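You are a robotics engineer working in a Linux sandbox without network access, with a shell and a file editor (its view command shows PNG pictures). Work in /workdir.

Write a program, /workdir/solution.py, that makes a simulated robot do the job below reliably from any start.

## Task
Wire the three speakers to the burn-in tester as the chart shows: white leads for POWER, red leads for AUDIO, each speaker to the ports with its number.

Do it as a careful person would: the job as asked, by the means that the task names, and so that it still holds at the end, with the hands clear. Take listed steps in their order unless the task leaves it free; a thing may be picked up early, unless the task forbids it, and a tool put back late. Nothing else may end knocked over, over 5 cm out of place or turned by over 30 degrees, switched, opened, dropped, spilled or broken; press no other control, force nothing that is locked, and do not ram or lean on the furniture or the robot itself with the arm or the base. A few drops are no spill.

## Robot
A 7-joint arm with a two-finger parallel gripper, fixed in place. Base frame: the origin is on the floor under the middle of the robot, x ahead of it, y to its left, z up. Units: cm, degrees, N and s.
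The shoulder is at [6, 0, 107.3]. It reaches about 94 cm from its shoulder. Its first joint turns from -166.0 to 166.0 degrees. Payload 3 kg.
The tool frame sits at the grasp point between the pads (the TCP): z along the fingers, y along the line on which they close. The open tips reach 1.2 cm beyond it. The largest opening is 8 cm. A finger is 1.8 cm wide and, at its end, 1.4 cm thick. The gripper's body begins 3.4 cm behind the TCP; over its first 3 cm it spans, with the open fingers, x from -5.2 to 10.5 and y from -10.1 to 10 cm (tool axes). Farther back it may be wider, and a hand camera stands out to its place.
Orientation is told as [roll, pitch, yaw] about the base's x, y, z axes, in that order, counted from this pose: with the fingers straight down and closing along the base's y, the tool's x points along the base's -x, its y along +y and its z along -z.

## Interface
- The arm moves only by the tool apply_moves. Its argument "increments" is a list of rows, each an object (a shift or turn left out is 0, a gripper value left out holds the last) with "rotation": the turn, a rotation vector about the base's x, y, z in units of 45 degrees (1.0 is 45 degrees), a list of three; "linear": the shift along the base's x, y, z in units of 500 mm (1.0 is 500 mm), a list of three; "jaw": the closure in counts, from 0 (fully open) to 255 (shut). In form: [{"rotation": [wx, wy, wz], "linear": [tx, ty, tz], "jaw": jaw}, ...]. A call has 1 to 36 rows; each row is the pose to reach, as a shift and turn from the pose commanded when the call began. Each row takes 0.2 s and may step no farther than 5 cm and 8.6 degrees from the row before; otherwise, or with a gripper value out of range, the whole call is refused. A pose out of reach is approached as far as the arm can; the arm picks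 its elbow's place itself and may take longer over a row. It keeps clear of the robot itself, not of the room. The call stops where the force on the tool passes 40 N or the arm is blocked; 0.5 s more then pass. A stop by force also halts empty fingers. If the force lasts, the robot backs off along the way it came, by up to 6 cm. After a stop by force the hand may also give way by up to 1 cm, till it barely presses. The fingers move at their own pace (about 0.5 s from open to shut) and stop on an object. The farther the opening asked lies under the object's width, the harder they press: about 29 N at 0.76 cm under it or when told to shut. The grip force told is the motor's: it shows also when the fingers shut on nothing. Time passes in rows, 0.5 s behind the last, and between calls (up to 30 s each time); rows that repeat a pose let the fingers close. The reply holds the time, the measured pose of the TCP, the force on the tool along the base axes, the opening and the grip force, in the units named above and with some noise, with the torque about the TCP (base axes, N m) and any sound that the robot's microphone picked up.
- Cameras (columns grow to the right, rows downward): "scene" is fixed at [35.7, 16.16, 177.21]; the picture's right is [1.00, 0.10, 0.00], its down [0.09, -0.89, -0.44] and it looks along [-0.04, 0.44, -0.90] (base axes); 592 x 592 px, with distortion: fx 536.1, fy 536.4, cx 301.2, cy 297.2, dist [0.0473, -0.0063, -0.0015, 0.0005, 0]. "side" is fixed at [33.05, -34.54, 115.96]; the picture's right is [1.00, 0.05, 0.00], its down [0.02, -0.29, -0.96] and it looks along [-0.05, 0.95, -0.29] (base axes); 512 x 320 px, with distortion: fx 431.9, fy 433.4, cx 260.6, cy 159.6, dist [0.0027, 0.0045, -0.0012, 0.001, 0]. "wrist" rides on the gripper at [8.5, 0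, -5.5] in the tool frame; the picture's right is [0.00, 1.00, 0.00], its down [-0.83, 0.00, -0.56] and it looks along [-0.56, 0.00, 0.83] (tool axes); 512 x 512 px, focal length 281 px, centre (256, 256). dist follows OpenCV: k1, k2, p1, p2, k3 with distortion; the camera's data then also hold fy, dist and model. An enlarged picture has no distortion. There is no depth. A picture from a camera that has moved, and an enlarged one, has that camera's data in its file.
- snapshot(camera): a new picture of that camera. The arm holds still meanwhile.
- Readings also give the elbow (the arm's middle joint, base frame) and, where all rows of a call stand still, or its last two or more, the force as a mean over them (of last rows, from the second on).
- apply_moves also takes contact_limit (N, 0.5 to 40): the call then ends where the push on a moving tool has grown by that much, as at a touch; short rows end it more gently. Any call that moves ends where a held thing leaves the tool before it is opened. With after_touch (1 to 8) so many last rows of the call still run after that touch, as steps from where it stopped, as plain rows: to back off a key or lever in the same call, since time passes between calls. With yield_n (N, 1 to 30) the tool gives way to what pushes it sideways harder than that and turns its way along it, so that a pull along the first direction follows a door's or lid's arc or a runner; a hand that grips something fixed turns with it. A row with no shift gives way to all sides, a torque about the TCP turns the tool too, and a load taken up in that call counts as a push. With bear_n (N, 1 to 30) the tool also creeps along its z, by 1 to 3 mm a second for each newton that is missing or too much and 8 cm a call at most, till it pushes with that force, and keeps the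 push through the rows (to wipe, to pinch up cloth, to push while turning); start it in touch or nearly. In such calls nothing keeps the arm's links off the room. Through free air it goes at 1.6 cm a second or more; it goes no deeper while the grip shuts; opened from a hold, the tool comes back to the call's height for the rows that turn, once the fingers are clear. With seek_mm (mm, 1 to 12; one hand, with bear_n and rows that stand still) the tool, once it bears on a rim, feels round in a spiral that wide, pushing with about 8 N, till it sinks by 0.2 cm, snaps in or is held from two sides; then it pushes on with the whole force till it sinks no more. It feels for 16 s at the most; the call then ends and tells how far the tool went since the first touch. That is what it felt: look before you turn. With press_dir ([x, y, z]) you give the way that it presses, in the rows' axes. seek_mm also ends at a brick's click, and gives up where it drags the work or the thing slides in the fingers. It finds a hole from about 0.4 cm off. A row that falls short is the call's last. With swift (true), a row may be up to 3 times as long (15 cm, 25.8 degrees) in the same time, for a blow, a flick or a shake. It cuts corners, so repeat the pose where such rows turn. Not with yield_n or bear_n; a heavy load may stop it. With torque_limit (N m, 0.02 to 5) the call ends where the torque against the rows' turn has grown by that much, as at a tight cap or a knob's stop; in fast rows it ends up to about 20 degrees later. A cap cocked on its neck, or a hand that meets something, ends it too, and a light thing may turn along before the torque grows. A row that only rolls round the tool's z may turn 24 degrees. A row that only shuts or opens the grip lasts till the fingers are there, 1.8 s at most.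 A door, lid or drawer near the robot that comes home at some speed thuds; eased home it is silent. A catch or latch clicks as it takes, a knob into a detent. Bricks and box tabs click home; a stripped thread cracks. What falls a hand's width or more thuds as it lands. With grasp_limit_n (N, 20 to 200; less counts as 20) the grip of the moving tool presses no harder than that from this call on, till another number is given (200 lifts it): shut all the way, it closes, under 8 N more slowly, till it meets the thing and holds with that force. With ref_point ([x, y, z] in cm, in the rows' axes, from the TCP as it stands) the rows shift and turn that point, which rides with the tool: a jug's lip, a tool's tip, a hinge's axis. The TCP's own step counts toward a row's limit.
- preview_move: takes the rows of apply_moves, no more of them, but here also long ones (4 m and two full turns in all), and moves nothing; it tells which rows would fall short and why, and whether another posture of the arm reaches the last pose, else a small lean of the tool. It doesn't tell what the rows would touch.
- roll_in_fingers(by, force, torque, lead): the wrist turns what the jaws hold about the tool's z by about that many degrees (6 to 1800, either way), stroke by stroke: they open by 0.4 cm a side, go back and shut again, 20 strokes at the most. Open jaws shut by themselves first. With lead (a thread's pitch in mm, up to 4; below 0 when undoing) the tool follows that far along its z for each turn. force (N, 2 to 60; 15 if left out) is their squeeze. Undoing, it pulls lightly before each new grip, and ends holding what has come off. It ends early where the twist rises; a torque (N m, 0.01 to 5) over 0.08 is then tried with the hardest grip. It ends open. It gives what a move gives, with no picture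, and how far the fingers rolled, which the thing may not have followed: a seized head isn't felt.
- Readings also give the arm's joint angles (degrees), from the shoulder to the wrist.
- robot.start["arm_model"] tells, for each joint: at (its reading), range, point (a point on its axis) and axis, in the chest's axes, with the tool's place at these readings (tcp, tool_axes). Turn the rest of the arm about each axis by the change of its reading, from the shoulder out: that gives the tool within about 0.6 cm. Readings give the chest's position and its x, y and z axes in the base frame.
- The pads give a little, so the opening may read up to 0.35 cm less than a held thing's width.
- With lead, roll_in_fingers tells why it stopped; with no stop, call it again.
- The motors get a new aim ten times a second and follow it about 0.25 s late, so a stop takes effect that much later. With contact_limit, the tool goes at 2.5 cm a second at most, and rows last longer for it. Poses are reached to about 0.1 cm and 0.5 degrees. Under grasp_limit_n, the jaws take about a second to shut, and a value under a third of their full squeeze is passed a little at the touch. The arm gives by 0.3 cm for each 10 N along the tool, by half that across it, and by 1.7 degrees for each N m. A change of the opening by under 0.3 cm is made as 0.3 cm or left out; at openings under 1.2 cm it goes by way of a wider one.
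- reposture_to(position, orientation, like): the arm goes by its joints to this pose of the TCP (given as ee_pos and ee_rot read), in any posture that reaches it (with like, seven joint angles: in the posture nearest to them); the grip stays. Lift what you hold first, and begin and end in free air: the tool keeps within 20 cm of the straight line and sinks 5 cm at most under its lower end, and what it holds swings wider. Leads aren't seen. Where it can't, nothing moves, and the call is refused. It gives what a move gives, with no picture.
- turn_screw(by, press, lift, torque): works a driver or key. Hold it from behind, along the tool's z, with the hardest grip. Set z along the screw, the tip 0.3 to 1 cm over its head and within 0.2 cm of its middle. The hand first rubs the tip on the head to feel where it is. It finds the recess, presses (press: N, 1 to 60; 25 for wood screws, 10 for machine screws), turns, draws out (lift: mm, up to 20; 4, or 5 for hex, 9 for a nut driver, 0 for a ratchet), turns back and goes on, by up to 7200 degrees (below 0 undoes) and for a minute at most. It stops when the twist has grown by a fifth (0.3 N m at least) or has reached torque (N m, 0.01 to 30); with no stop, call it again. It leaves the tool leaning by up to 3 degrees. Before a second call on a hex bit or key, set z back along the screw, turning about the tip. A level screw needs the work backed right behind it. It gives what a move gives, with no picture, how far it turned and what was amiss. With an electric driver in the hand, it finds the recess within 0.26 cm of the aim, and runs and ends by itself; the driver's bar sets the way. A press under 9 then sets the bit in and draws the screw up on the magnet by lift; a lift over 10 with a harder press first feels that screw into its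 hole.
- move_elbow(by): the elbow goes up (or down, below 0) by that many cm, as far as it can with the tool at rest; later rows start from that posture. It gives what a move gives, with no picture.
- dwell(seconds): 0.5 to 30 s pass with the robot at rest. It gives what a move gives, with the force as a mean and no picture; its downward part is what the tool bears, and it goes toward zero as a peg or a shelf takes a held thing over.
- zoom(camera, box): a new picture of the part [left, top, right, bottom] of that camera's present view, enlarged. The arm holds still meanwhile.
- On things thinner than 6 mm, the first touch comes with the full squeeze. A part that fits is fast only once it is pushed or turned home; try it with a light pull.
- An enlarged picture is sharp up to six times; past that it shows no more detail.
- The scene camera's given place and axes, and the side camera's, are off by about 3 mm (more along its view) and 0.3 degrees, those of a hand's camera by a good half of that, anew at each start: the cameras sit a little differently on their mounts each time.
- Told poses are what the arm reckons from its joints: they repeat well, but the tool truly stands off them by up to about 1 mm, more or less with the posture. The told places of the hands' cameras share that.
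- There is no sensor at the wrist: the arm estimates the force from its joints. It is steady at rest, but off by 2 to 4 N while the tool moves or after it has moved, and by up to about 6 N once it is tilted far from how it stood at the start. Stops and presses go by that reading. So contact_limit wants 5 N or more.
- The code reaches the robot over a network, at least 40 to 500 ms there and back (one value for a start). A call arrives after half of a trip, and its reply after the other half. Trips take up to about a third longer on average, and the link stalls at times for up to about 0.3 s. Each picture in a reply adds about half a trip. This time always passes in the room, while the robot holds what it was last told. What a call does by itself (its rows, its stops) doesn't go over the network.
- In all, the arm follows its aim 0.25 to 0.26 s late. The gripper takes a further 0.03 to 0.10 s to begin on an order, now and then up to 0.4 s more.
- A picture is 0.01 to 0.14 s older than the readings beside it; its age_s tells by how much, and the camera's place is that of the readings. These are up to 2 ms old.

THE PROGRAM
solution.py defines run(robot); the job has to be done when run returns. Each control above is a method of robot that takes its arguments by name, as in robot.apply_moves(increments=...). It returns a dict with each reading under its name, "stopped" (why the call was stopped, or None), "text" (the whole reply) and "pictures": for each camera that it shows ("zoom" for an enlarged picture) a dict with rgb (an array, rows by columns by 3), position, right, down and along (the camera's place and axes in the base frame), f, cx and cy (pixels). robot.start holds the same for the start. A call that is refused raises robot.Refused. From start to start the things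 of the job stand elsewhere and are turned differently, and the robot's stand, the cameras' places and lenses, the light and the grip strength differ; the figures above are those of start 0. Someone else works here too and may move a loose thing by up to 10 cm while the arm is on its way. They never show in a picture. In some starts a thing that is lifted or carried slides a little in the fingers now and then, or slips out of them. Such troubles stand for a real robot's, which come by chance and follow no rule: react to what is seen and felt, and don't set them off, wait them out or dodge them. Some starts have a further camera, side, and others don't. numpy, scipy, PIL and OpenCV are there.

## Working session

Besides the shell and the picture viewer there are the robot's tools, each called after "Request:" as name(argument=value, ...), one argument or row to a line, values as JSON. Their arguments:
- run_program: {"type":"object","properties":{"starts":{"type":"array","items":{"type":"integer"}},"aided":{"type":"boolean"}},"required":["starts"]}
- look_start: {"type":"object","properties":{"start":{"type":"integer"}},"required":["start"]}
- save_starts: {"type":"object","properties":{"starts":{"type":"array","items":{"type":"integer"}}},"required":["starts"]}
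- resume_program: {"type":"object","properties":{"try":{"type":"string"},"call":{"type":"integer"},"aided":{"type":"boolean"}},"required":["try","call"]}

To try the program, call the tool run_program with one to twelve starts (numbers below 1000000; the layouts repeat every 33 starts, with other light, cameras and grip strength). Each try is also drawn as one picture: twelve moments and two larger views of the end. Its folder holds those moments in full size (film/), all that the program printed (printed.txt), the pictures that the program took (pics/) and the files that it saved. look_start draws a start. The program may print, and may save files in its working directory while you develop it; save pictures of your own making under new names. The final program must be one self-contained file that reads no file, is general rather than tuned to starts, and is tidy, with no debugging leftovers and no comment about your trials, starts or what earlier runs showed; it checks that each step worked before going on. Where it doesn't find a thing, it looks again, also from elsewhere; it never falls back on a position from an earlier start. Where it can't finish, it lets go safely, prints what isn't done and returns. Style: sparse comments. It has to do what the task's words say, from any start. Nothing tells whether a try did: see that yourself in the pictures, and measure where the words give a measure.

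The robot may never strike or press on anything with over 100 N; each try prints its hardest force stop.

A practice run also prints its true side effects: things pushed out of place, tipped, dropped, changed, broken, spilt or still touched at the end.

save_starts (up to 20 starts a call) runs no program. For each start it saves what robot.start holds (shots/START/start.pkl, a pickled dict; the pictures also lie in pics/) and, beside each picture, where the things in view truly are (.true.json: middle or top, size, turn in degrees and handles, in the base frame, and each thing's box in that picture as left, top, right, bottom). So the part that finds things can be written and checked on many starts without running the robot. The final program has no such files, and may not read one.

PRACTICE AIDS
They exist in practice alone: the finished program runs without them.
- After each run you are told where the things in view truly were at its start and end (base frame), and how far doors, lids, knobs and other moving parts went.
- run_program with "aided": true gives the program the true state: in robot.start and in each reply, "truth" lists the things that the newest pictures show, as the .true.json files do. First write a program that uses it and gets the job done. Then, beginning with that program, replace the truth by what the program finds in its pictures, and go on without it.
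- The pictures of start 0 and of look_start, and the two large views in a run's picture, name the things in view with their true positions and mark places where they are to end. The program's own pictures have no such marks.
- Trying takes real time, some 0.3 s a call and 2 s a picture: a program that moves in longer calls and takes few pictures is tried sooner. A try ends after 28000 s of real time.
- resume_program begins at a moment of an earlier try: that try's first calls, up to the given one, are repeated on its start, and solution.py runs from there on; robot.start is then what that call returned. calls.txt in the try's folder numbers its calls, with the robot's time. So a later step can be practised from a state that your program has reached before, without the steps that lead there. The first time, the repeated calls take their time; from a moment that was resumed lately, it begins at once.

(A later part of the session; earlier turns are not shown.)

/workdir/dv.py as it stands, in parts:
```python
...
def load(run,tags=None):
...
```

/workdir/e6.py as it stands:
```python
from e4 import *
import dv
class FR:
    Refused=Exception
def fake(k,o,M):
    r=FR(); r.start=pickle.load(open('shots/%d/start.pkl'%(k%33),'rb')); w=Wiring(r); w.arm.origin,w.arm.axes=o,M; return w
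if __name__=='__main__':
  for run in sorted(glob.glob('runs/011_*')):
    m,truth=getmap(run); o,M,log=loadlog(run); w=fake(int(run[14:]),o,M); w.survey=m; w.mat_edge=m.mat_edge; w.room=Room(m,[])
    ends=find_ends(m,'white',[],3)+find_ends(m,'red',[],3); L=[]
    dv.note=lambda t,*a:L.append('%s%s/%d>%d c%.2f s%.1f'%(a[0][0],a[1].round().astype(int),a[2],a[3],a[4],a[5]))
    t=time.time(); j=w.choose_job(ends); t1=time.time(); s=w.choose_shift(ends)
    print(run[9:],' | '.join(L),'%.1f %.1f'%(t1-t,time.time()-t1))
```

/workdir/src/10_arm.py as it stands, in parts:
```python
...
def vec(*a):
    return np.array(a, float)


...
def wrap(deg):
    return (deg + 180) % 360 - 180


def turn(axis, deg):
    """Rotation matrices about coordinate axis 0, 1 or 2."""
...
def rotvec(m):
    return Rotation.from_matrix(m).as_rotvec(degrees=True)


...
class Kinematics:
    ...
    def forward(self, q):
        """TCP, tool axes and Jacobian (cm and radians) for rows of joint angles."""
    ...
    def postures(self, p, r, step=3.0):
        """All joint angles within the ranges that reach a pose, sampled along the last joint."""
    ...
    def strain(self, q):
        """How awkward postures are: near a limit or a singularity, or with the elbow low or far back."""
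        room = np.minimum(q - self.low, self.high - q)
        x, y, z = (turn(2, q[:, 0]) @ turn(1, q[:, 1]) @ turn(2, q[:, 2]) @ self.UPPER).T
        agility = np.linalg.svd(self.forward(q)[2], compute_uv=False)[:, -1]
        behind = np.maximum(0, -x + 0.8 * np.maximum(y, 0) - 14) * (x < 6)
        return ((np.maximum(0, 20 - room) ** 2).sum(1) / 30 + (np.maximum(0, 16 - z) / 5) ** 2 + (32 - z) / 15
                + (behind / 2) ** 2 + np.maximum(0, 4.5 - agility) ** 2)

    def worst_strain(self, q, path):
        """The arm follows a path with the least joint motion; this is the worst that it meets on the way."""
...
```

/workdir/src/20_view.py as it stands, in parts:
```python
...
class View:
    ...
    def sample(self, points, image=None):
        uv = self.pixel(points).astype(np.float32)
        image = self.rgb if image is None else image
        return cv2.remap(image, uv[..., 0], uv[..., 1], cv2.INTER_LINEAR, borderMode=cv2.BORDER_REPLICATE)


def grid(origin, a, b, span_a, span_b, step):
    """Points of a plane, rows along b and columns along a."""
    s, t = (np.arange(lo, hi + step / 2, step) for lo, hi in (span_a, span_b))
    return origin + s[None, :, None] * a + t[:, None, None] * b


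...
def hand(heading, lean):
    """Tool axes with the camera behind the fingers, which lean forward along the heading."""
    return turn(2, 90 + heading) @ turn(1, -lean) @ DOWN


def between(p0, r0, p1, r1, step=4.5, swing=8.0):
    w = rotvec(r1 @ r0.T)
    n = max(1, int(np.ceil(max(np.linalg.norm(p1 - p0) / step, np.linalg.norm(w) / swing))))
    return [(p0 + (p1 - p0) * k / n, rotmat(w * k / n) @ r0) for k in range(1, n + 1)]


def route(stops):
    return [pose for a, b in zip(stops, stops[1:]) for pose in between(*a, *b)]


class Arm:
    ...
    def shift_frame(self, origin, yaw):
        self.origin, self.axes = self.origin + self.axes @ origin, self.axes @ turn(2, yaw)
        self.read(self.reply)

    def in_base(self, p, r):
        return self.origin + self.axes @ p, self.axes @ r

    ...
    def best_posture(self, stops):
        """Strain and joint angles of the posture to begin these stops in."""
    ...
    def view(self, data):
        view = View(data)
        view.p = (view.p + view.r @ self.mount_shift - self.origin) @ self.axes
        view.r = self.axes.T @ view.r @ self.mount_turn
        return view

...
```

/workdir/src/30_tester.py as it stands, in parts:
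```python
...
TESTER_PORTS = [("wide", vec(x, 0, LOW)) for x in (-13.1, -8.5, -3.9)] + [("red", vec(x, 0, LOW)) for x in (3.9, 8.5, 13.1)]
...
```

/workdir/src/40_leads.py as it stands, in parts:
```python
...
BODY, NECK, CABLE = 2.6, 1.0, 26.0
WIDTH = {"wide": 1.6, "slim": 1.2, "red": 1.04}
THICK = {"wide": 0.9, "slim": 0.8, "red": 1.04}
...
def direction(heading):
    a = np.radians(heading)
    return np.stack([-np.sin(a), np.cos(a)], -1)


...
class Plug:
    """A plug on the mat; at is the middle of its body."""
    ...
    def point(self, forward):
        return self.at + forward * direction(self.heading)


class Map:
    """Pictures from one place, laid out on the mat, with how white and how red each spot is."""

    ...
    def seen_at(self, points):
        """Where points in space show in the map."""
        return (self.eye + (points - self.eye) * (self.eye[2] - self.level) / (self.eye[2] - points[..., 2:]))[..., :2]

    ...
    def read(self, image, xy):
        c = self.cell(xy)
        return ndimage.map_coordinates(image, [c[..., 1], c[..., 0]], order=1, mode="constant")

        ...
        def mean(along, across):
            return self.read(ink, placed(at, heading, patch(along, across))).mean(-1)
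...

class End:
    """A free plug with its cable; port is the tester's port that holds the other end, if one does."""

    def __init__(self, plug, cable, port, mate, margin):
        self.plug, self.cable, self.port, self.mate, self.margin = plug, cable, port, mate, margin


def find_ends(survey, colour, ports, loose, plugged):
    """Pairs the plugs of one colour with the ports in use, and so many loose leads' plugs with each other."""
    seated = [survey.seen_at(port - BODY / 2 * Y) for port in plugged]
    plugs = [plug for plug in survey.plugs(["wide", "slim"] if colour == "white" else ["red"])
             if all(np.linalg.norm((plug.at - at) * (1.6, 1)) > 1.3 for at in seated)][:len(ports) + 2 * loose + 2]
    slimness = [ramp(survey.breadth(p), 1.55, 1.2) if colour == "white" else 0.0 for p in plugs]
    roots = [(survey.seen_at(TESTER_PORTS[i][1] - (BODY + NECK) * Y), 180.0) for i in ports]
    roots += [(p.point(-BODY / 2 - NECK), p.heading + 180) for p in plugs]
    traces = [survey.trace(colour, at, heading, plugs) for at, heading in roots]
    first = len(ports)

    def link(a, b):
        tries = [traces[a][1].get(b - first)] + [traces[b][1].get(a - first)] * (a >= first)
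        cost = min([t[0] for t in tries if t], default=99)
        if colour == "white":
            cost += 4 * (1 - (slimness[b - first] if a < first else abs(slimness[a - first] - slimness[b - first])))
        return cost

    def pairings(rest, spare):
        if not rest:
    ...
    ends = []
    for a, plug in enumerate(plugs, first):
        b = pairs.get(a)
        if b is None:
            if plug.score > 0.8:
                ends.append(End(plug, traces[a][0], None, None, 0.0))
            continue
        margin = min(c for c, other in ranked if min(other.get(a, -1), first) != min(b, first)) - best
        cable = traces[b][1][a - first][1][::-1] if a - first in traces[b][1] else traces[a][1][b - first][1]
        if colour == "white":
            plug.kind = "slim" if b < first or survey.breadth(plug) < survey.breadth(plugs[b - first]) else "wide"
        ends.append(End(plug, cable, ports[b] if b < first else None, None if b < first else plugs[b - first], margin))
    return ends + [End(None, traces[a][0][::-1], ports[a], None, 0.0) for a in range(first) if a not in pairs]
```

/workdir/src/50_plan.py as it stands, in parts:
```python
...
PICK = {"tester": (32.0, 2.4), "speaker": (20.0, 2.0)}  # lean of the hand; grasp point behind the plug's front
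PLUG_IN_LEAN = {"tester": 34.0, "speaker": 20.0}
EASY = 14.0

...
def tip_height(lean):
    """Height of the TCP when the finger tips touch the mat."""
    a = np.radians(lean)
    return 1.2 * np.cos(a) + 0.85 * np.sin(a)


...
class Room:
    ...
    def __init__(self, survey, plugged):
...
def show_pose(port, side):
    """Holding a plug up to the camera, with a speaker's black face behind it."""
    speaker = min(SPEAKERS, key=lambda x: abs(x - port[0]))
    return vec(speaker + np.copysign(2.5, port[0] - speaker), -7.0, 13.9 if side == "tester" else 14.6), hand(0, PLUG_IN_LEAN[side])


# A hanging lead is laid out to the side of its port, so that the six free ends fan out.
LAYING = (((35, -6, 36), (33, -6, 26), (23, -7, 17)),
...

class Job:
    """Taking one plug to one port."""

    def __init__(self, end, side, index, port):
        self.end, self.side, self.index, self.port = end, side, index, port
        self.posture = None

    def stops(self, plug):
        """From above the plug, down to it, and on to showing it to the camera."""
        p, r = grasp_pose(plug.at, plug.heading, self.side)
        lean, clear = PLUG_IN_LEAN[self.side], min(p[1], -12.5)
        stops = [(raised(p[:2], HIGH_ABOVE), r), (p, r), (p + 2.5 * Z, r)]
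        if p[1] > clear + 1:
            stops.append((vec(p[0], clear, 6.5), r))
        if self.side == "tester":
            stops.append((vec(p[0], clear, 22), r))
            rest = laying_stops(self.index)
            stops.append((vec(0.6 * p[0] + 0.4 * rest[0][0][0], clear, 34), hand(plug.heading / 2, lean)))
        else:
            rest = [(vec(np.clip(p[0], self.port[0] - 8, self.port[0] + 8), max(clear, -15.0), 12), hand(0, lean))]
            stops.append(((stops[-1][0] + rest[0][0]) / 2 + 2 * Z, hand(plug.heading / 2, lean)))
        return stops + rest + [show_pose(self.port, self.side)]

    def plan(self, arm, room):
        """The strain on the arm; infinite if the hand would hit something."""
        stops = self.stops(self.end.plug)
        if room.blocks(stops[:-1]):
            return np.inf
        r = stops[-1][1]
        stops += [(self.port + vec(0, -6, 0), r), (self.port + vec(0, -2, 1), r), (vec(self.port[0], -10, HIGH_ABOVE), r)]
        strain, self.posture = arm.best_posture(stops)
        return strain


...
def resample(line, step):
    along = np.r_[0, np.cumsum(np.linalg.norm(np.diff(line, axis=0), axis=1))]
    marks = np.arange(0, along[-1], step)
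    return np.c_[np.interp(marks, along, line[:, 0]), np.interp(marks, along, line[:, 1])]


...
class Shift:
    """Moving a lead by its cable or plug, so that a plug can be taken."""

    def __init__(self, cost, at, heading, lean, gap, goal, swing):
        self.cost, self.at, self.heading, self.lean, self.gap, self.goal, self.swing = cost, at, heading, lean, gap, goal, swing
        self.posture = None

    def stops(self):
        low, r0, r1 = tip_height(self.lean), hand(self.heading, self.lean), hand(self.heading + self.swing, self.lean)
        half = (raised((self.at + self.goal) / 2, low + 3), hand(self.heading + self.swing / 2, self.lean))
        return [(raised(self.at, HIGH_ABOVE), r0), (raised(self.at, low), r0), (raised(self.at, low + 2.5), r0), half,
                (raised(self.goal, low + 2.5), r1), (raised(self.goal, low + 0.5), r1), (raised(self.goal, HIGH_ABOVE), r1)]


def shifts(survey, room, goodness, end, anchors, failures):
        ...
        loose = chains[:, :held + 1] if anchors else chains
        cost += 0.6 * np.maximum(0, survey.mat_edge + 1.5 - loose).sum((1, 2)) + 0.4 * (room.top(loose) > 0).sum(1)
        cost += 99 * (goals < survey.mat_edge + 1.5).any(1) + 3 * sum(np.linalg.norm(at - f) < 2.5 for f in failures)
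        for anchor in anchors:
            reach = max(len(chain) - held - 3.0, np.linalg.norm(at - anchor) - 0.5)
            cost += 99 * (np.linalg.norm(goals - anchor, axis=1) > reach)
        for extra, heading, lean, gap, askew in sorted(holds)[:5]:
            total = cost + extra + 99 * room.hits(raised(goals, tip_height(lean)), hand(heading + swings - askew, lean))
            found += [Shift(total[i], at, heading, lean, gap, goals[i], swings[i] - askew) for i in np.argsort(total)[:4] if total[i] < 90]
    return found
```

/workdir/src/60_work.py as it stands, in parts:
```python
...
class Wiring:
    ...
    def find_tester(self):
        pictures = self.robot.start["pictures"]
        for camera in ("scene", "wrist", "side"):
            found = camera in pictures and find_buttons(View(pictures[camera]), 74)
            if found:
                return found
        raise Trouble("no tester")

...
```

View /workdir/v/a.png

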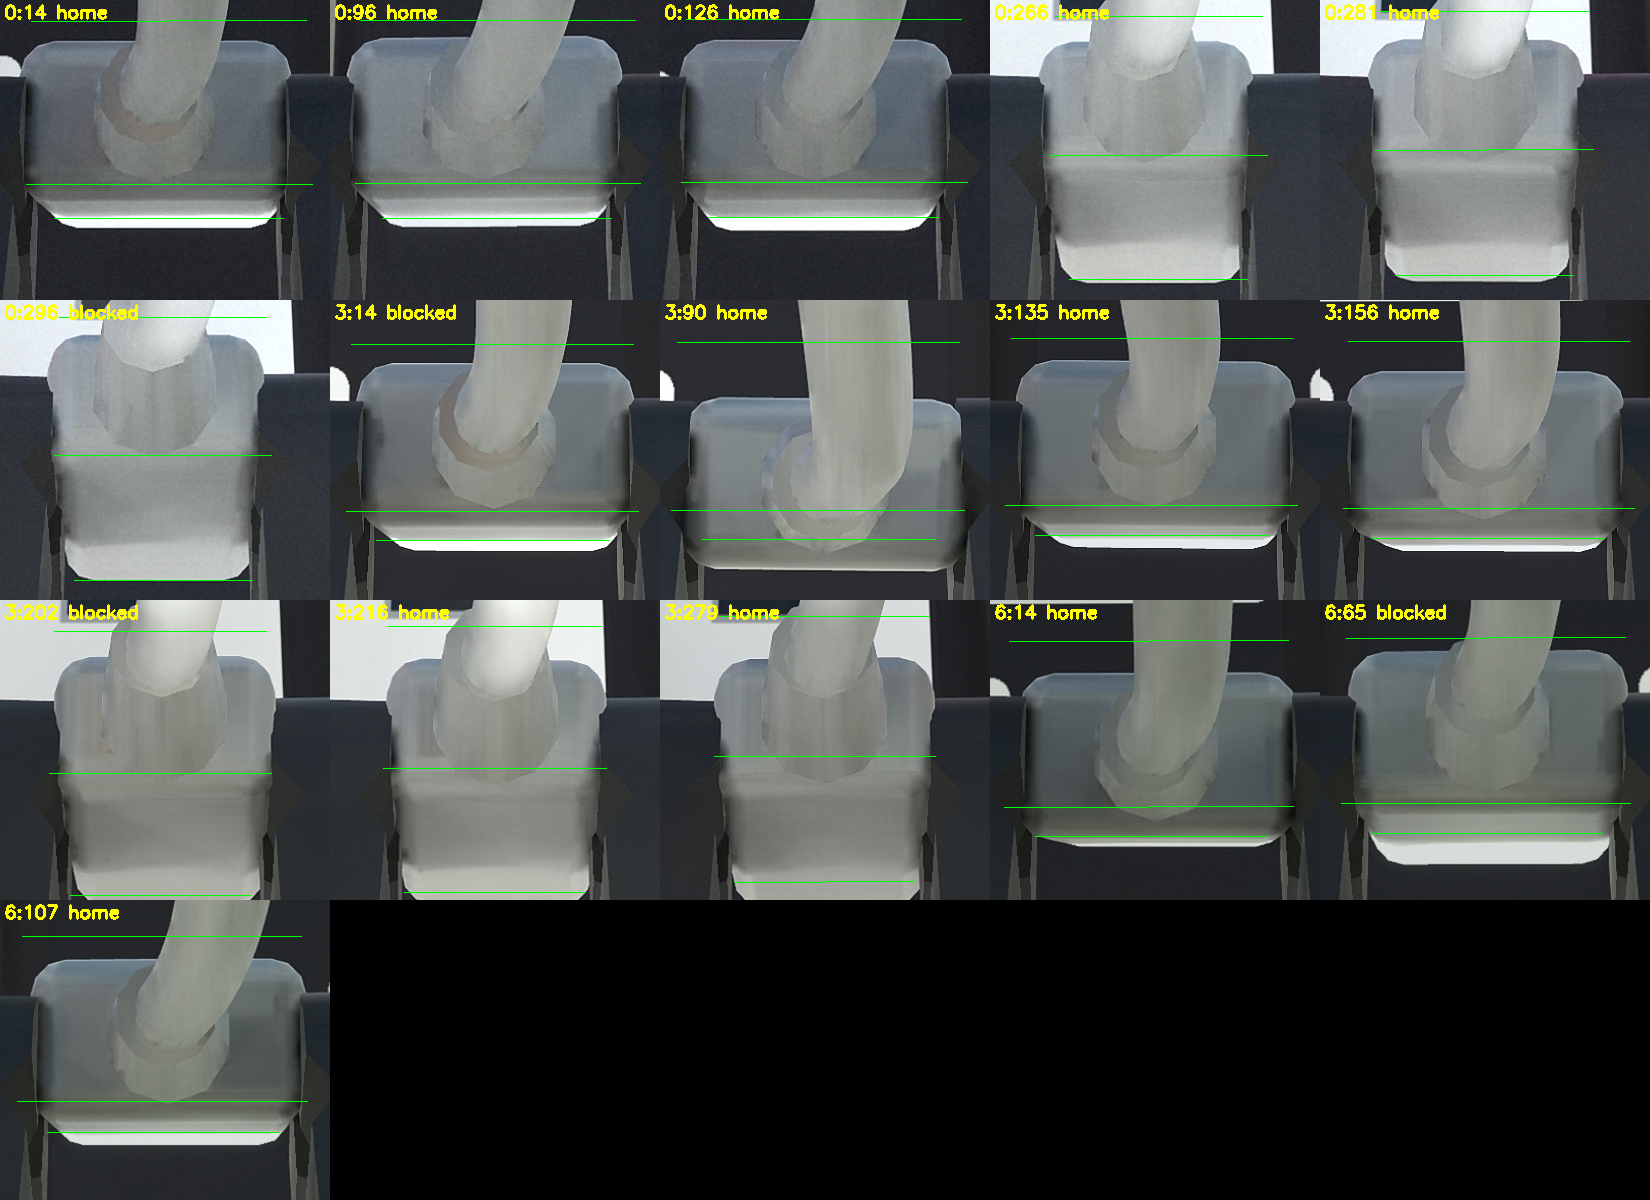

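```bash
cd /workdir && cat > pp.py <<'E'
from dv import *
for run in sys.argv[2:]:
    cur=[]
    for e in load(run,['push','pushed','regrip','retry']):
        if e['tag']=='push': cur.append('%.2f:%.0f'%(e['a'][0][1],-e['a'][1][1]))
        elif e['tag']=='pushed':
            if e['a'][0] in sys.argv[1]: print(run[4:],e['n'],e['a'][0],e['a'][3],' '.join(cur))
            cur=[]
        else: cur.append('|'+e['tag'])
E
python3 pp.py wide,slim 014_start0 014_start3 014_start6
```

```text
start0 24 wide home 0.01:-0 0.06:2 0.18:3 0.29:5 0.33:7 0.40:9 0.47:12 0.85:9
start0 108 wide home -0.06:0 0.14:0 0.22:2 0.28:4 0.37:6 0.49:9 0.58:11 0.79:8 0.79:11 0.96:12
start0 137 wide home 0.01:-1 0.13:-0 0.15:2 0.27:5 0.33:7 0.39:10 0.46:12 0.66:10 0.90:8
start0 274 slim home 0.00:2 0.06:4 0.10:6 0.23:9 0.38:10 0.55:10
start0 290 slim home -0.00:2 0.10:3 0.17:6 0.26:10 0.32:11 0.33:16 0.59:12
start0 302 slim blocked -0.01:2 0.06:6 0.07:8 0.13:12
start3 21 wide blocked -0.09:0 0.06:3 0.13:6 0.13:8 0.19:10
start3 103 wide home -0.05:-0 0.11:-1 0.21:2 0.26:3 0.36:9 0.36:11 0.49:11 0.60:13 0.61:19 0.61:20 0.96:14
start3 146 wide home -0.01:0 0.05:5 0.17:7 0.22:9 0.33:11 0.46:12 0.49:16 0.49:21 0.76:16
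start3 167 wide home 0.02:2 0.12:4 0.20:7 0.27:9 0.37:10 0.41:13 0.60:12 0.66:15 0.85:12
start3 208 slim blocked -0.02:2 0.06:5 0.13:7 0.16:10
start3 224 slim home -0.02:2 0.05:2 0.16:5 0.24:7 0.38:8 0.48:8
start3 288 slim home -0.04:1 0.07:2 0.17:6 0.21:8 0.29:11 0.47:10 0.63:9
start6 25 wide home -0.03:-1 0.12:1 0.20:3 0.30:5 0.36:6 0.45:8 0.57:9 0.69:10 0.86:9
start6 71 wide blocked 0.05:-1 0.10:2 0.09:6 0.10:10
start6 118 wide home -0.02:1 0.00:3 0.14:8 0.19:9 0.27:10 0.38:11 0.55:10 0.57:15 0.83:11
```

```bash
cd /workdir && cat > t5.py <<'E'
from dv import *
# tail pose right after each tester insertion
T={}
for run in sys.argv[1:]:
    L=load(run,['pushed','survey']) 
    for a,b in zip(L,L[1:]):
        if a['tag']=='pushed' and a['a'][1]=='tester' and a['a'][3]=='home' and b['tag']=='survey':
            for e in b['a'][1]:
                if e['port']==a['a'][2] and e['plug']: T.setdefault(e['port'],[]).append('(%.0f,%.1f)/%d'%(*e['plug']['at'],e['plug']['heading']))
for k in sorted(T): print(k,' '.join(T[k]))
E
python3 t5.py $(ls runs | grep ^014); cat > e8.py <<'E'
from e6 import *
W=[]
for k in range(33):
    r=FR(); r.start=pickle.load(open('shots/%d/start.pkl'%k,'rb')); w=Wiring(r)
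    try: w.arm.shift_frame(*w.find_tester())
    except Trouble: continue
    W.append(w)
print([tuple(((w.arm.kin.shoulder-w.arm.origin)@w.arm.axes).round()[:2].astype(int).tolist()) for w in W])
for x,y,z,h in [(-35,-6,36,0),(-33,-6,32,0),(-33,-6,32,20),(-33,-6,36,25),(35,-6,32,0),(-23,-17,32,0),(23,-15,32,0)]:
    s=np.sign(x); st=[(vec(x,y,z),hand(h,34)),(vec(x*.94,y,z-7),hand(h/2,34)),(vec(x-s*12,y*.6-3.5,17),hand(0,34)),show_pose(vec(s*9,0,3),'tester'),(vec(s*9,-6,3),hand(0,34))]
    print((x,y,z,h),[round(min(999,w.arm.best_posture(st)[0])) for w in W])
E
python3 e8.py
```

```text
0 (-31,-10.3)/44 (-31,-11.4)/49 (-33,-14.2)/69
1 (-29,-14.9)/73 (-26,-18.5)/80 (-29,-16.7)/84
2 (-19,-16.8)/64
3 (21,-21.8)/-99
4 (28,-17.7)/-79 (28,-17.6)/-79 (28,-17.4)/-84 (28,-17.4)/-84 (28,-17.3)/-83 (29,-16.9)/-84
5 (33,-14.6)/-72 (30,-14.2)/-56 (33,-15.6)/-88 (31,-11.6)/-49 (33,-13.1)/-63 (34,-13.7)/-69
[(19, -70), (13, -65), (19, -65), (20, -69), (24, -64), (23, -71), (9, -58), (24, -69), (29, -54), (28, -65), (10, -59), (24, -54), (19, -55), (24, -55), (24, -68), (23, -60), (28, -65), (18, -65), (14, -60), (23, -60), (23, -59), (14, -75), (18, -66), (9, -63), (14, -55), (25, -62), (24, -67), (29, -58), (18, -70), (13, -60), (29, -58), (29, -53)]
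(-35, -6, 36, 0) [3, 2, 5, 1, 9, 999, 3, 106, 1, 999, 2, 1, 16, 9, 102, 10, 999, 3, 4, 6, 9, 2, 3, 2, 5, 1, 5, 1, 3, 5, 1, 1]
(-33, -6, 32, 0) [1, 2, 2, 1, 3, 11, 3, 1, 1, 21, 2, 1, 17, 11, 1, 6, 18, 4, 5, 8, 11, 2, 3, 2, 5, 1, 1, 1, 1, 5, 1, 1]
(-33, -6, 32, 20) [1, 2, 3, 1, 4, 2, 7, 1, 1, 5, 2, 1, 6, 18, 1, 8, 3, 3, 4, 10, 6, 2, 3, 3, 5, 1, 1, 1, 1, 5, 1, 1]
(-33, -6, 36, 25) [1, 2, 3, 1, 3, 2, 3, 1, 1, 3, 3, 1, 13, 14, 1, 5, 4, 2, 5, 6, 8, 2, 2, 2, 9, 1, 1, 1, 1, 5, 1, 1]
(35, -6, 32, 0) [1, 2, 1, 1, 2, 1, 1, 1, 6, 2, 1, 2, 2, 3, 1, 2, 2, 2, 3, 2, 2, 1, 1, 1, 2, 2, 1, 2, 1, 1, 3, 6]
(-23, -17, 32, 0) [1, 2, 3, 1, 3, 1, 3, 1, 1, 3, 4, 1, 7, 10, 1, 5, 2, 2, 3, 4, 5, 2, 2, 2, 8, 1, 1, 1, 1, 3, 1, 1]
(23, -15, 32, 0) [2, 2, 2, 2, 2, 2, 1, 2, 8, 3, 2, 6, 4, 5, 2, 2, 2, 2, 1, 2, 2, 2, 2, 2, 3, 2, 2, 5, 2, 2, 4, 9]
```

```bash
cd /workdir && cat > e9.py <<'E'
from e6 import *
def W(k):
    r=FR(); r.start=pickle.load(open('shots/%d/start.pkl'%k,'rb')); w=Wiring(r); w.arm.shift_frame(*w.find_tester()); return w
def trace(w,st,n=None):
    arm=w.arm; k=arm.kin; Q=k.postures(*arm.in_base(*st[0])); path=[arm.in_base(*p) for p in route(st)]
    S=k.worst_strain(Q,path); q=Q[S.argmin()][None]; print('best of all %d: %.1f; planner %.1f'%(len(Q),S.min(),arm.best_posture(st)[0]))
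    for a,b in zip([st[0]]+st,st):
        for goal,goal_r in [arm.in_base(*p) for p in between(*a,*b)]:
            for _ in range(3):
                p,r,jac=k.forward(q); miss=np.c_[goal-p,20*np.radians(rotvec(goal_r@r.transpose(0,2,1)))]
                q=q+np.clip(np.degrees((np.linalg.pinv(jac)@miss[...,None])[...,0]),-15,15)
        print('  ',b[0].round(),q[0].round(),'%.1f'%k.strain(q)[0],(turn(2,q[0,0])@turn(1,q[0,1])@turn(2,q[0,2])@k.UPPER).round())
if __name__=='__main__':
  for k in (12,13):
    w=W(k); print(k,w.arm.kin.low,w.arm.kin.high, rotvec(w.arm.axes))
    trace(w,[(vec(-33,-6,32),hand(15,34)),(vec(-31,-6,25),hand(7,34)),(vec(-21,-7,17),hand(0,34)),show_pose(vec(-13,0,3),'tester'),(vec(-13,-6,3),hand(0,34))])
  w=W(6)
  for pl in (Plug('wide',(-0.76,-13.84),-34),Plug('red',(28,-7),-85),Plug('red',(20,-20),-122)):
    j=Job(End(pl,None,0,0,0),'tester',2 if pl.kind=='wide' else 4,TESTER_PORTS[2 if pl.kind=='wide' else 4][1]); trace(w,j.stops(pl))
E
python3 e9.py
```

```text
12 [-164.  -99. -164.    6. -164.  -33. -209.] [164.  99. 164. 174. 164. 179. 119.] [  0.    0.  -45.2]
best of all 57: 12.2; planner 12.2
   [-33.  -6.  32.] [  33.   75.   98.  102. -107.   86.   76.] 3.3 [21. 23.  9.]
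   [-31.  -6.  25.] [  31.   77.   92.  106. -111.   86.   87.] 4.5 [22. 23.  8.]
   [-21.  -7.  17.] [  16.   79.   87.  122. -116.   85.   97.] 5.9 [28. 17.  6.]
   [-14.  -7.  14.] [   4.   79.   84.  132. -120.   80.   96.] 6.4 [31. 10.  5.]
   [-13.  -6.   3.] [   7.   84.   71.  126. -132.   74.  100.] 12.2 [30. 12.  1.]
13 [-164.  -99. -164.    6. -164.  -33. -209.] [164.  99. 164. 174. 164. 179. 119.] [  0.     0.   -45.47]
best of all 54: 10.6; planner 10.6
   [-33.  -6.  32.] [  42.   72.   94.   92. -105.   84.   76.] 2.8 [17. 26. 10.]
   [-31.  -6.  25.] [  41.   74.   89.   96. -109.   85.   87.] 4.0 [18. 26.  8.]
   [-21.  -7.  17.] [  26.   76.   85.  115. -113.   83.   99.] 4.8 [24. 21.  7.]
   [-14.  -7.  14.] [  14.   75.   83.  125. -117.   79.  100.] 5.0 [28. 15.  7.]
   [-13.  -6.   3.] [  17.   81.   71.  120. -128.   74.  104.] 10.6 [28. 17.  2.]
best of all 63: 3.8; planner 3.8
   [ -1. -15.  27.] [-32. -32.  54. 158.  -3.  23.  58.] 2.5 [-7. 12. 29.]
   [ -1. -15.   1.] [-103.  -47.  130.  152.  -12.  -17.   86.] 1.4 [12. 25. 18.]
   [ -1. -15.   4.] [-100.  -42.  126.  154.  -13.  -14.   84.] 0.8 [11. 23. 20.]
   [ -1. -15.  22.] [-42. -26.  64. 159. -12.  15.  68.] 1.1 [-3. 13. 30.]
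   [-10. -15.  34.] [-15. -32.  44. 151.  -5.  28.  49.] 1.7 [-10.   8.  30.]
   [-23. -14.  36.] [-14. -22.  52. 139.  -9.  28.  47.] 0.1 [-5.  8. 31.]
   [-21. -14.  26.] [-34. -17.  71. 146. -23.  13.  61.] 0.1 [-1. 10. 31.]
   [-11. -11.  17.] [-84. -21. 105. 151. -34. -10.  63.] 0.2 [ 7. 14. 29.]
   [-2. -7. 14.] [-113.  -26.  120.  148.  -40.  -21.   59.] 2.4 [14. 13. 27.]
best of all 66: 13.8; planner 13.8
   [27. -7. 27.] [ 73.  75. -96. 130.  58.  57.  34.] 3.5 [17. 27.  9.]
   [27. -7.  1.] [ 63.  84. -63. 125.  81.  37.  36.] 13.8 [21. 25. -0.]
   [27. -7.  4.] [ 65.  82. -66. 126.  79.  38.  36.] 11.6 [20. 25.  1.]
   [ 27. -12.   6.] [ 71.  78. -67. 137.  81.  37.  30.] 8.2 [18. 27.  3.]
   [ 27. -12.  22.] [ 79.  74. -91. 142.  63.  49.  31.] 3.5 [14. 28.  9.]
   [ 28. -12.  34.] [  89.   56. -111.  146.   67.   40.  -23.] 0.8 [ 8. 24. 20.]
   [ 30. -10.  36.] [  92.   34. -123.  140.   67.   47.  -72.] 0.2 [ 6. 14. 29.]
   [ 28. -10.  26.] [  89.   23. -110.  145.   79.   30.  -83.] 0.1 [ 8.  9. 30.]
   [ 18. -10.  17.] [  70.   17.  -72.  144.  108.   15. -100.] 0.2 [11.  8. 29.]
   [ 9. -7. 14.] [ 71.  28. -60. 139. 119.  14. -95.] 0.4 [13. 15. 26.]
best of all 52: 13.8; planner 13.8
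   [ 19. -19.  27.] [-81. -50.  74. 143.  18.  65.  94.] 0.8 [ 4. 24. 22.]
   [ 19. -19.   1.] [-116.  -52.  125.  143.   35.   33.  100.] 1.2 [18. 22. 16.]
   [ 19. -19.   4.] [-112.  -50.  120.  144.   33.   36.  101.] 1.1 [17. 22. 17.]
   [ 19. -19.  22.] [-84. -46.  82. 146.  18.  58.  99.] 0.6 [ 6. 22. 23.]
   [ 23. -19.  34.] [-53. -45.  41. 161.   9.  31.  39.] 13.2 [-6. 18. 27.]
   [ 30. -10.  36.] [-13. -18. -11. 145.  25.  24. -45.] -0.0 [-3. -1. 33.]
   [ 28. -10.  26.] [  1.  -9. -19. 149.  49.  10. -65.] 1.8 [ 3. -3. 32.]
   [ 18. -10.  17.] [  16.    7.  -18.  141.  113.    3. -113.] 5.2 [12.  1. 30.]
   [ 9. -7. 14.] [  29.   16.  -21.  131.  142.   -0. -131.] 4.6 [16.  5. 28.]
```

```bash
cd /workdir && python3 - <<'E'
def sub(path,old,new,count=1):
    s=open(path).read(); assert old in s,(path,old[:60]); open(path,'w').write(s.replace(old,new,count))
def between(path,a,b,new):
    s=open(path).read(); i=s.index(a); j=s.index(b,i) if b else len(s); open(path,'w').write(s[:i]+new+s[j:])
sub('src/10_arm.py',"(np.maximum(0, 16 - z) / 5) ** 2","(np.maximum(0, 14 - z) / 6) ** 2")
P='src/50_plan.py'
sub(P,"EASY = 14.0","TOO_AWKWARD = 30.0")
sub(P,'13.9 if side == "tester" else 14.6','13.9 if side == "tester" else 15.3')
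between(P,"# A hanging lead is laid out","class Job:",'''# For each of the tester's ports: where a hanging lead is let down, so that the six free ends fan out.
LAYING = np.array([(-33, -8), (-30, -12.5), (-24, -17), (23, -14.5), (30, -10.5), (35, -6)])


def laying_stops(index):
    x, y = LAYING[index]
    side, lean = np.sign(x), PLUG_IN_LEAN["tester"]
    return [(vec(x, y, 34), hand(15 * (index == 0), lean)), (vec(x - 2 * side, y, 26), hand(0, lean)),
            (vec(x - 12 * side, 0.5 * y - 4, 17), hand(0, lean))]


def laid_course(index):
    """About where the lead of a port comes to lie."""
    x, (far, y) = TESTER_PORTS[index][1][0], LAYING[index]
    return resample(np.array([(x, -3), (1.05 * x, -12), (0.7 * x + 0.3 * far, 0.4 * y - 15), (0.97 * far, y - 7)]), 0.5)


''')
sub(P,"clear, 34), hand(plug.heading / 2, lean)","clear, 32), hand(plug.heading / 2, lean)")
sub(P,'''    def plan(self, arm, room):
        """The strain on the arm; infinite if the hand would hit something."""
        stops = self.stops(self.end.plug)''','''    def plan(self, arm, room, plug):
        """The strain on the arm; infinite if the hand would hit something."""
        stops = self.stops(plug)''')
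sub(P,'''    def __init__(self, cost, at, heading, lean, gap, goal, swing):
        self.cost, self.at, self.heading, self.lean, self.gap, self.goal, self.swing = cost, at, heading, lean, gap, goal, swing
        self.posture = None''','''    def __init__(self, cost, at, heading, lean, gap, goal, swing, end, outcome):
        self.cost, self.at, self.heading, self.lean, self.gap, self.goal, self.swing = cost, at, heading, lean, gap, goal, swing
        self.end, self.outcome, self.posture = end, outcome, None''')
sub(P,'''            found += [Shift(total[i], at, heading, lean, gap, goals[i], swings[i] - askew) for i in np.argsort(total)[:4] if total[i] < 90]''',
'''            found += [Shift(total[i], at, heading, lean, gap, goals[i], swings[i] - askew, end, Plug("red", plug_at[i], plug_heading[i]))
                      for i in np.argsort(total)[:6] if total[i] < 90]''')

L='src/40_leads.py'
sub(L,"def find_ends(survey, colour, ports, loose, plugged):","def find_ends(survey, colour, ports, loose, plugged, last_seen):")
between(L,"    seated = [survey.seen_at","    slimness =",'''    seated = cKDTree(np.array([survey.seen_at(port - d * Y) for port in plugged for d in np.arange(0, 3, 0.3)] + [(99, 99)]))
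    plugs = [plug for plug in survey.plugs(["wide", "slim"] if colour == "white" else ["red"])
             if seated.query(plug.at)[0] > 0.9][:len(ports) + 2 * loose + 2]
''')
sub(L,'''        return cost

    def pairings''','''        before = last_seen.get(ports[a]) if a < first else None
        if before and before.same_as(plugs[b - first], 0.8, 12):
            cost = min(cost, 20) - 6
        return cost

    def pairings''')
sub(L,'''        cable = traces[b][1][a - first][1][::-1] if a - first in traces[b][1] else traces[a][1][b - first][1]
''','''        if a - first in traces[b][1]:
            cable = traces[b][1][a - first][1][::-1]
        else:
            cable = traces[a][0] if b < first else traces[a][1][b - first][1]
''')
sub(L,'''        return self.at + forward * direction(self.heading)
''','''        return self.at + forward * direction(self.heading)

    def same_as(self, other, distance, angle):
        return np.linalg.norm(self.at - other.at) < distance and abs(wrap(self.heading - other.heading)) < angle
''')
sub(L,'''class End:''','''def held_tip(view, p, r, kind, side):
    """Where the tip of a held plug is in the tool's axes, from how high its two ends show between the fingers."""
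    lean, back = PICK[side]
    axes, floor = r @ hand(0, lean).T, tip_height(lean)

    def outline(x, y, z, outward):
        start = p + axes @ vec(x, y, z - floor)
        strip = view.sample(grid(start, axes[:, 0], outward * axes[:, 2], (-0.05, 0.05), (-0.55, 0.6), 0.01)).mean(1)
        tone = strip[:, 0] - strip[:, 1] if kind == "red" else strip.mean(1)
        inside = np.nonzero(tone > tone.min() + max(14, 0.3 * (np.median(tone[:15]) - tone.min())))[0]
        drop = -ndimage.gaussian_filter1d(tone, 1.5, order=1)
        dark = np.setdiff1d(np.arange(len(tone)), inside)
        if not len(dark) or dark[0] < 3 or drop[max(0, dark[0] - 4):dark[0] + 2].max() < 2:
            return None
        return outward * (dark[0] * 0.01 - 0.55)
    front = outline(0, back, THICK[kind], 1)
    if front is None:
        return None
    corners = [outline(s * (WIDTH[kind] / 2 - 0.27), back - BODY, 0, -1) for s in (1, -1)] if kind != "red" else []
    rear = max([c for c in corners if c is not None], default=None)
    return front, rear


class End:''')
E
cat > t3.py <<'E'
from dv import *
for run in sys.argv[1:]:
    L=load(run,['held','pushed'])
    for e,f in zip(L,L[1:]):
        if e['tag']!='held' or f['tag']!='pushed': continue
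        kind,side=e['a'][1:3]
        v=e['a'][0]; t=min(e['truth'],key=lambda t:np.linalg.norm(t[1]-e['p']))
        lean,back=PICK[side]; OFF={'wide':1.35,'slim':1.475,'red':1.1}[kind]
        nom=e['p']+e['r']@hand(0,lean).T@vec(0,back-OFF,THICK[kind]/2-tip_height(lean))
        m=held_tip(v,e['p'],e['r'],kind,side)
        print(run[9:],e['n'],kind,side[0],f['a'][3],m and np.array(m,float),*(('true',t[1]-nom,t[3],round(t[2])) if np.linalg.norm(t[1]-nom)<2 else ()))
E
python3 t3.py 014_start0 014_start3 014_start6 014_start7 | sort -k3,4
```

```text
0 217 red s home [-0.03   nan]
0 242 red s home [0.01  nan] true [ 0.04 -0.2  -0.04] 90 179
0 309 red s home [-0.01   nan] true [ 0.05 -0.09 -0.12] 90 -1
3 177 red s home [0.04  nan]
3 230 red s home [0.07  nan] true [-0.04 -0.16 -0.01] 90 0
3 249 red s home [0.01  nan] true [ 0.01 -0.15 -0.16] 90 -1
0 151 red t home [0.06  nan] true [ 0.12 -0.05 -0.05] 93 -158
0 181 red t home [0.03  nan] true [ 0.1  -0.1  -0.08] 92 0
0 37 red t home [0.04  nan]
3 112 red t home [0.07  nan] true [ 0.01 -0.11 -0.08] 92 0
3 36 red t home [0.06  nan]
3 63 red t home [0.06  nan] true [-0.   -0.12 -0.02] 92 0
6 38 red t home [0.05  nan]
6 83 red t home [0.09  nan] true [ 0.14 -0.1  -0.07] 92 0
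7 14 red t home [0.08  nan] true [ 0.03 -0.11 -0.09] 92 0
7 42 red t home [0.09  nan] true [ 0.03 -0.07 -0.11] 93 0
7 77 red t home [0.08  nan]
0 266 slim s home [ 0.03 -0.12] true [ 0.03  0.01 -0.1 ] 90 0
0 281 slim s home [ 0.04 -0.04] true [ 0.07  0.   -0.01] 89 0
0 296 slim s blocked [ 0.   -0.12] true [ 0.06 -0.02 -0.03] 90 0
3 202 slim s blocked [ 0.06 -0.11] true [-0.1  -0.13  0.07] 90 1
3 216 slim s home [ 0.08 -0.1 ] true [-0.09  0.05  0.01] 90 0
3 279 slim s home [ 0.16 -0.02] true [-0.01 -0.    0.07] 90 1
0 126 wide t home [0.09 0.1 ] true [ 0.05 -0.   -0.05] 92 0
0 14 wide t home [0.07 0.1 ] true [ 0.04  0.03 -0.08] 92 1
0 96 wide t home [0.06 0.09] true [-0.01 -0.03 -0.1 ] 92 0
3 135 wide t home [0.08 0.12] true [-0.07 -0.08  0.01] 92 1
3 14 wide t blocked [0.07 0.1 ] true [-0.13  0.02  0.05] 92 1
3 156 wide t home [0.09 0.16] true [-0.1  -0.12  0.01] 91 1
3 90 wide t home [0.2 0.3] true [-0.05 -0.13  0.12] 86 0
6 107 wide t home [0.09 0.12] true [ 0.03  0.1  -0.03] 91 0
6 14 wide t home [0.07 0.17] true [-0.06  0.03 -0.  ] 89 2
6 65 wide t blocked [0.21 0.07] true [ 0.02 -0.08 -0.05] 96 0
```

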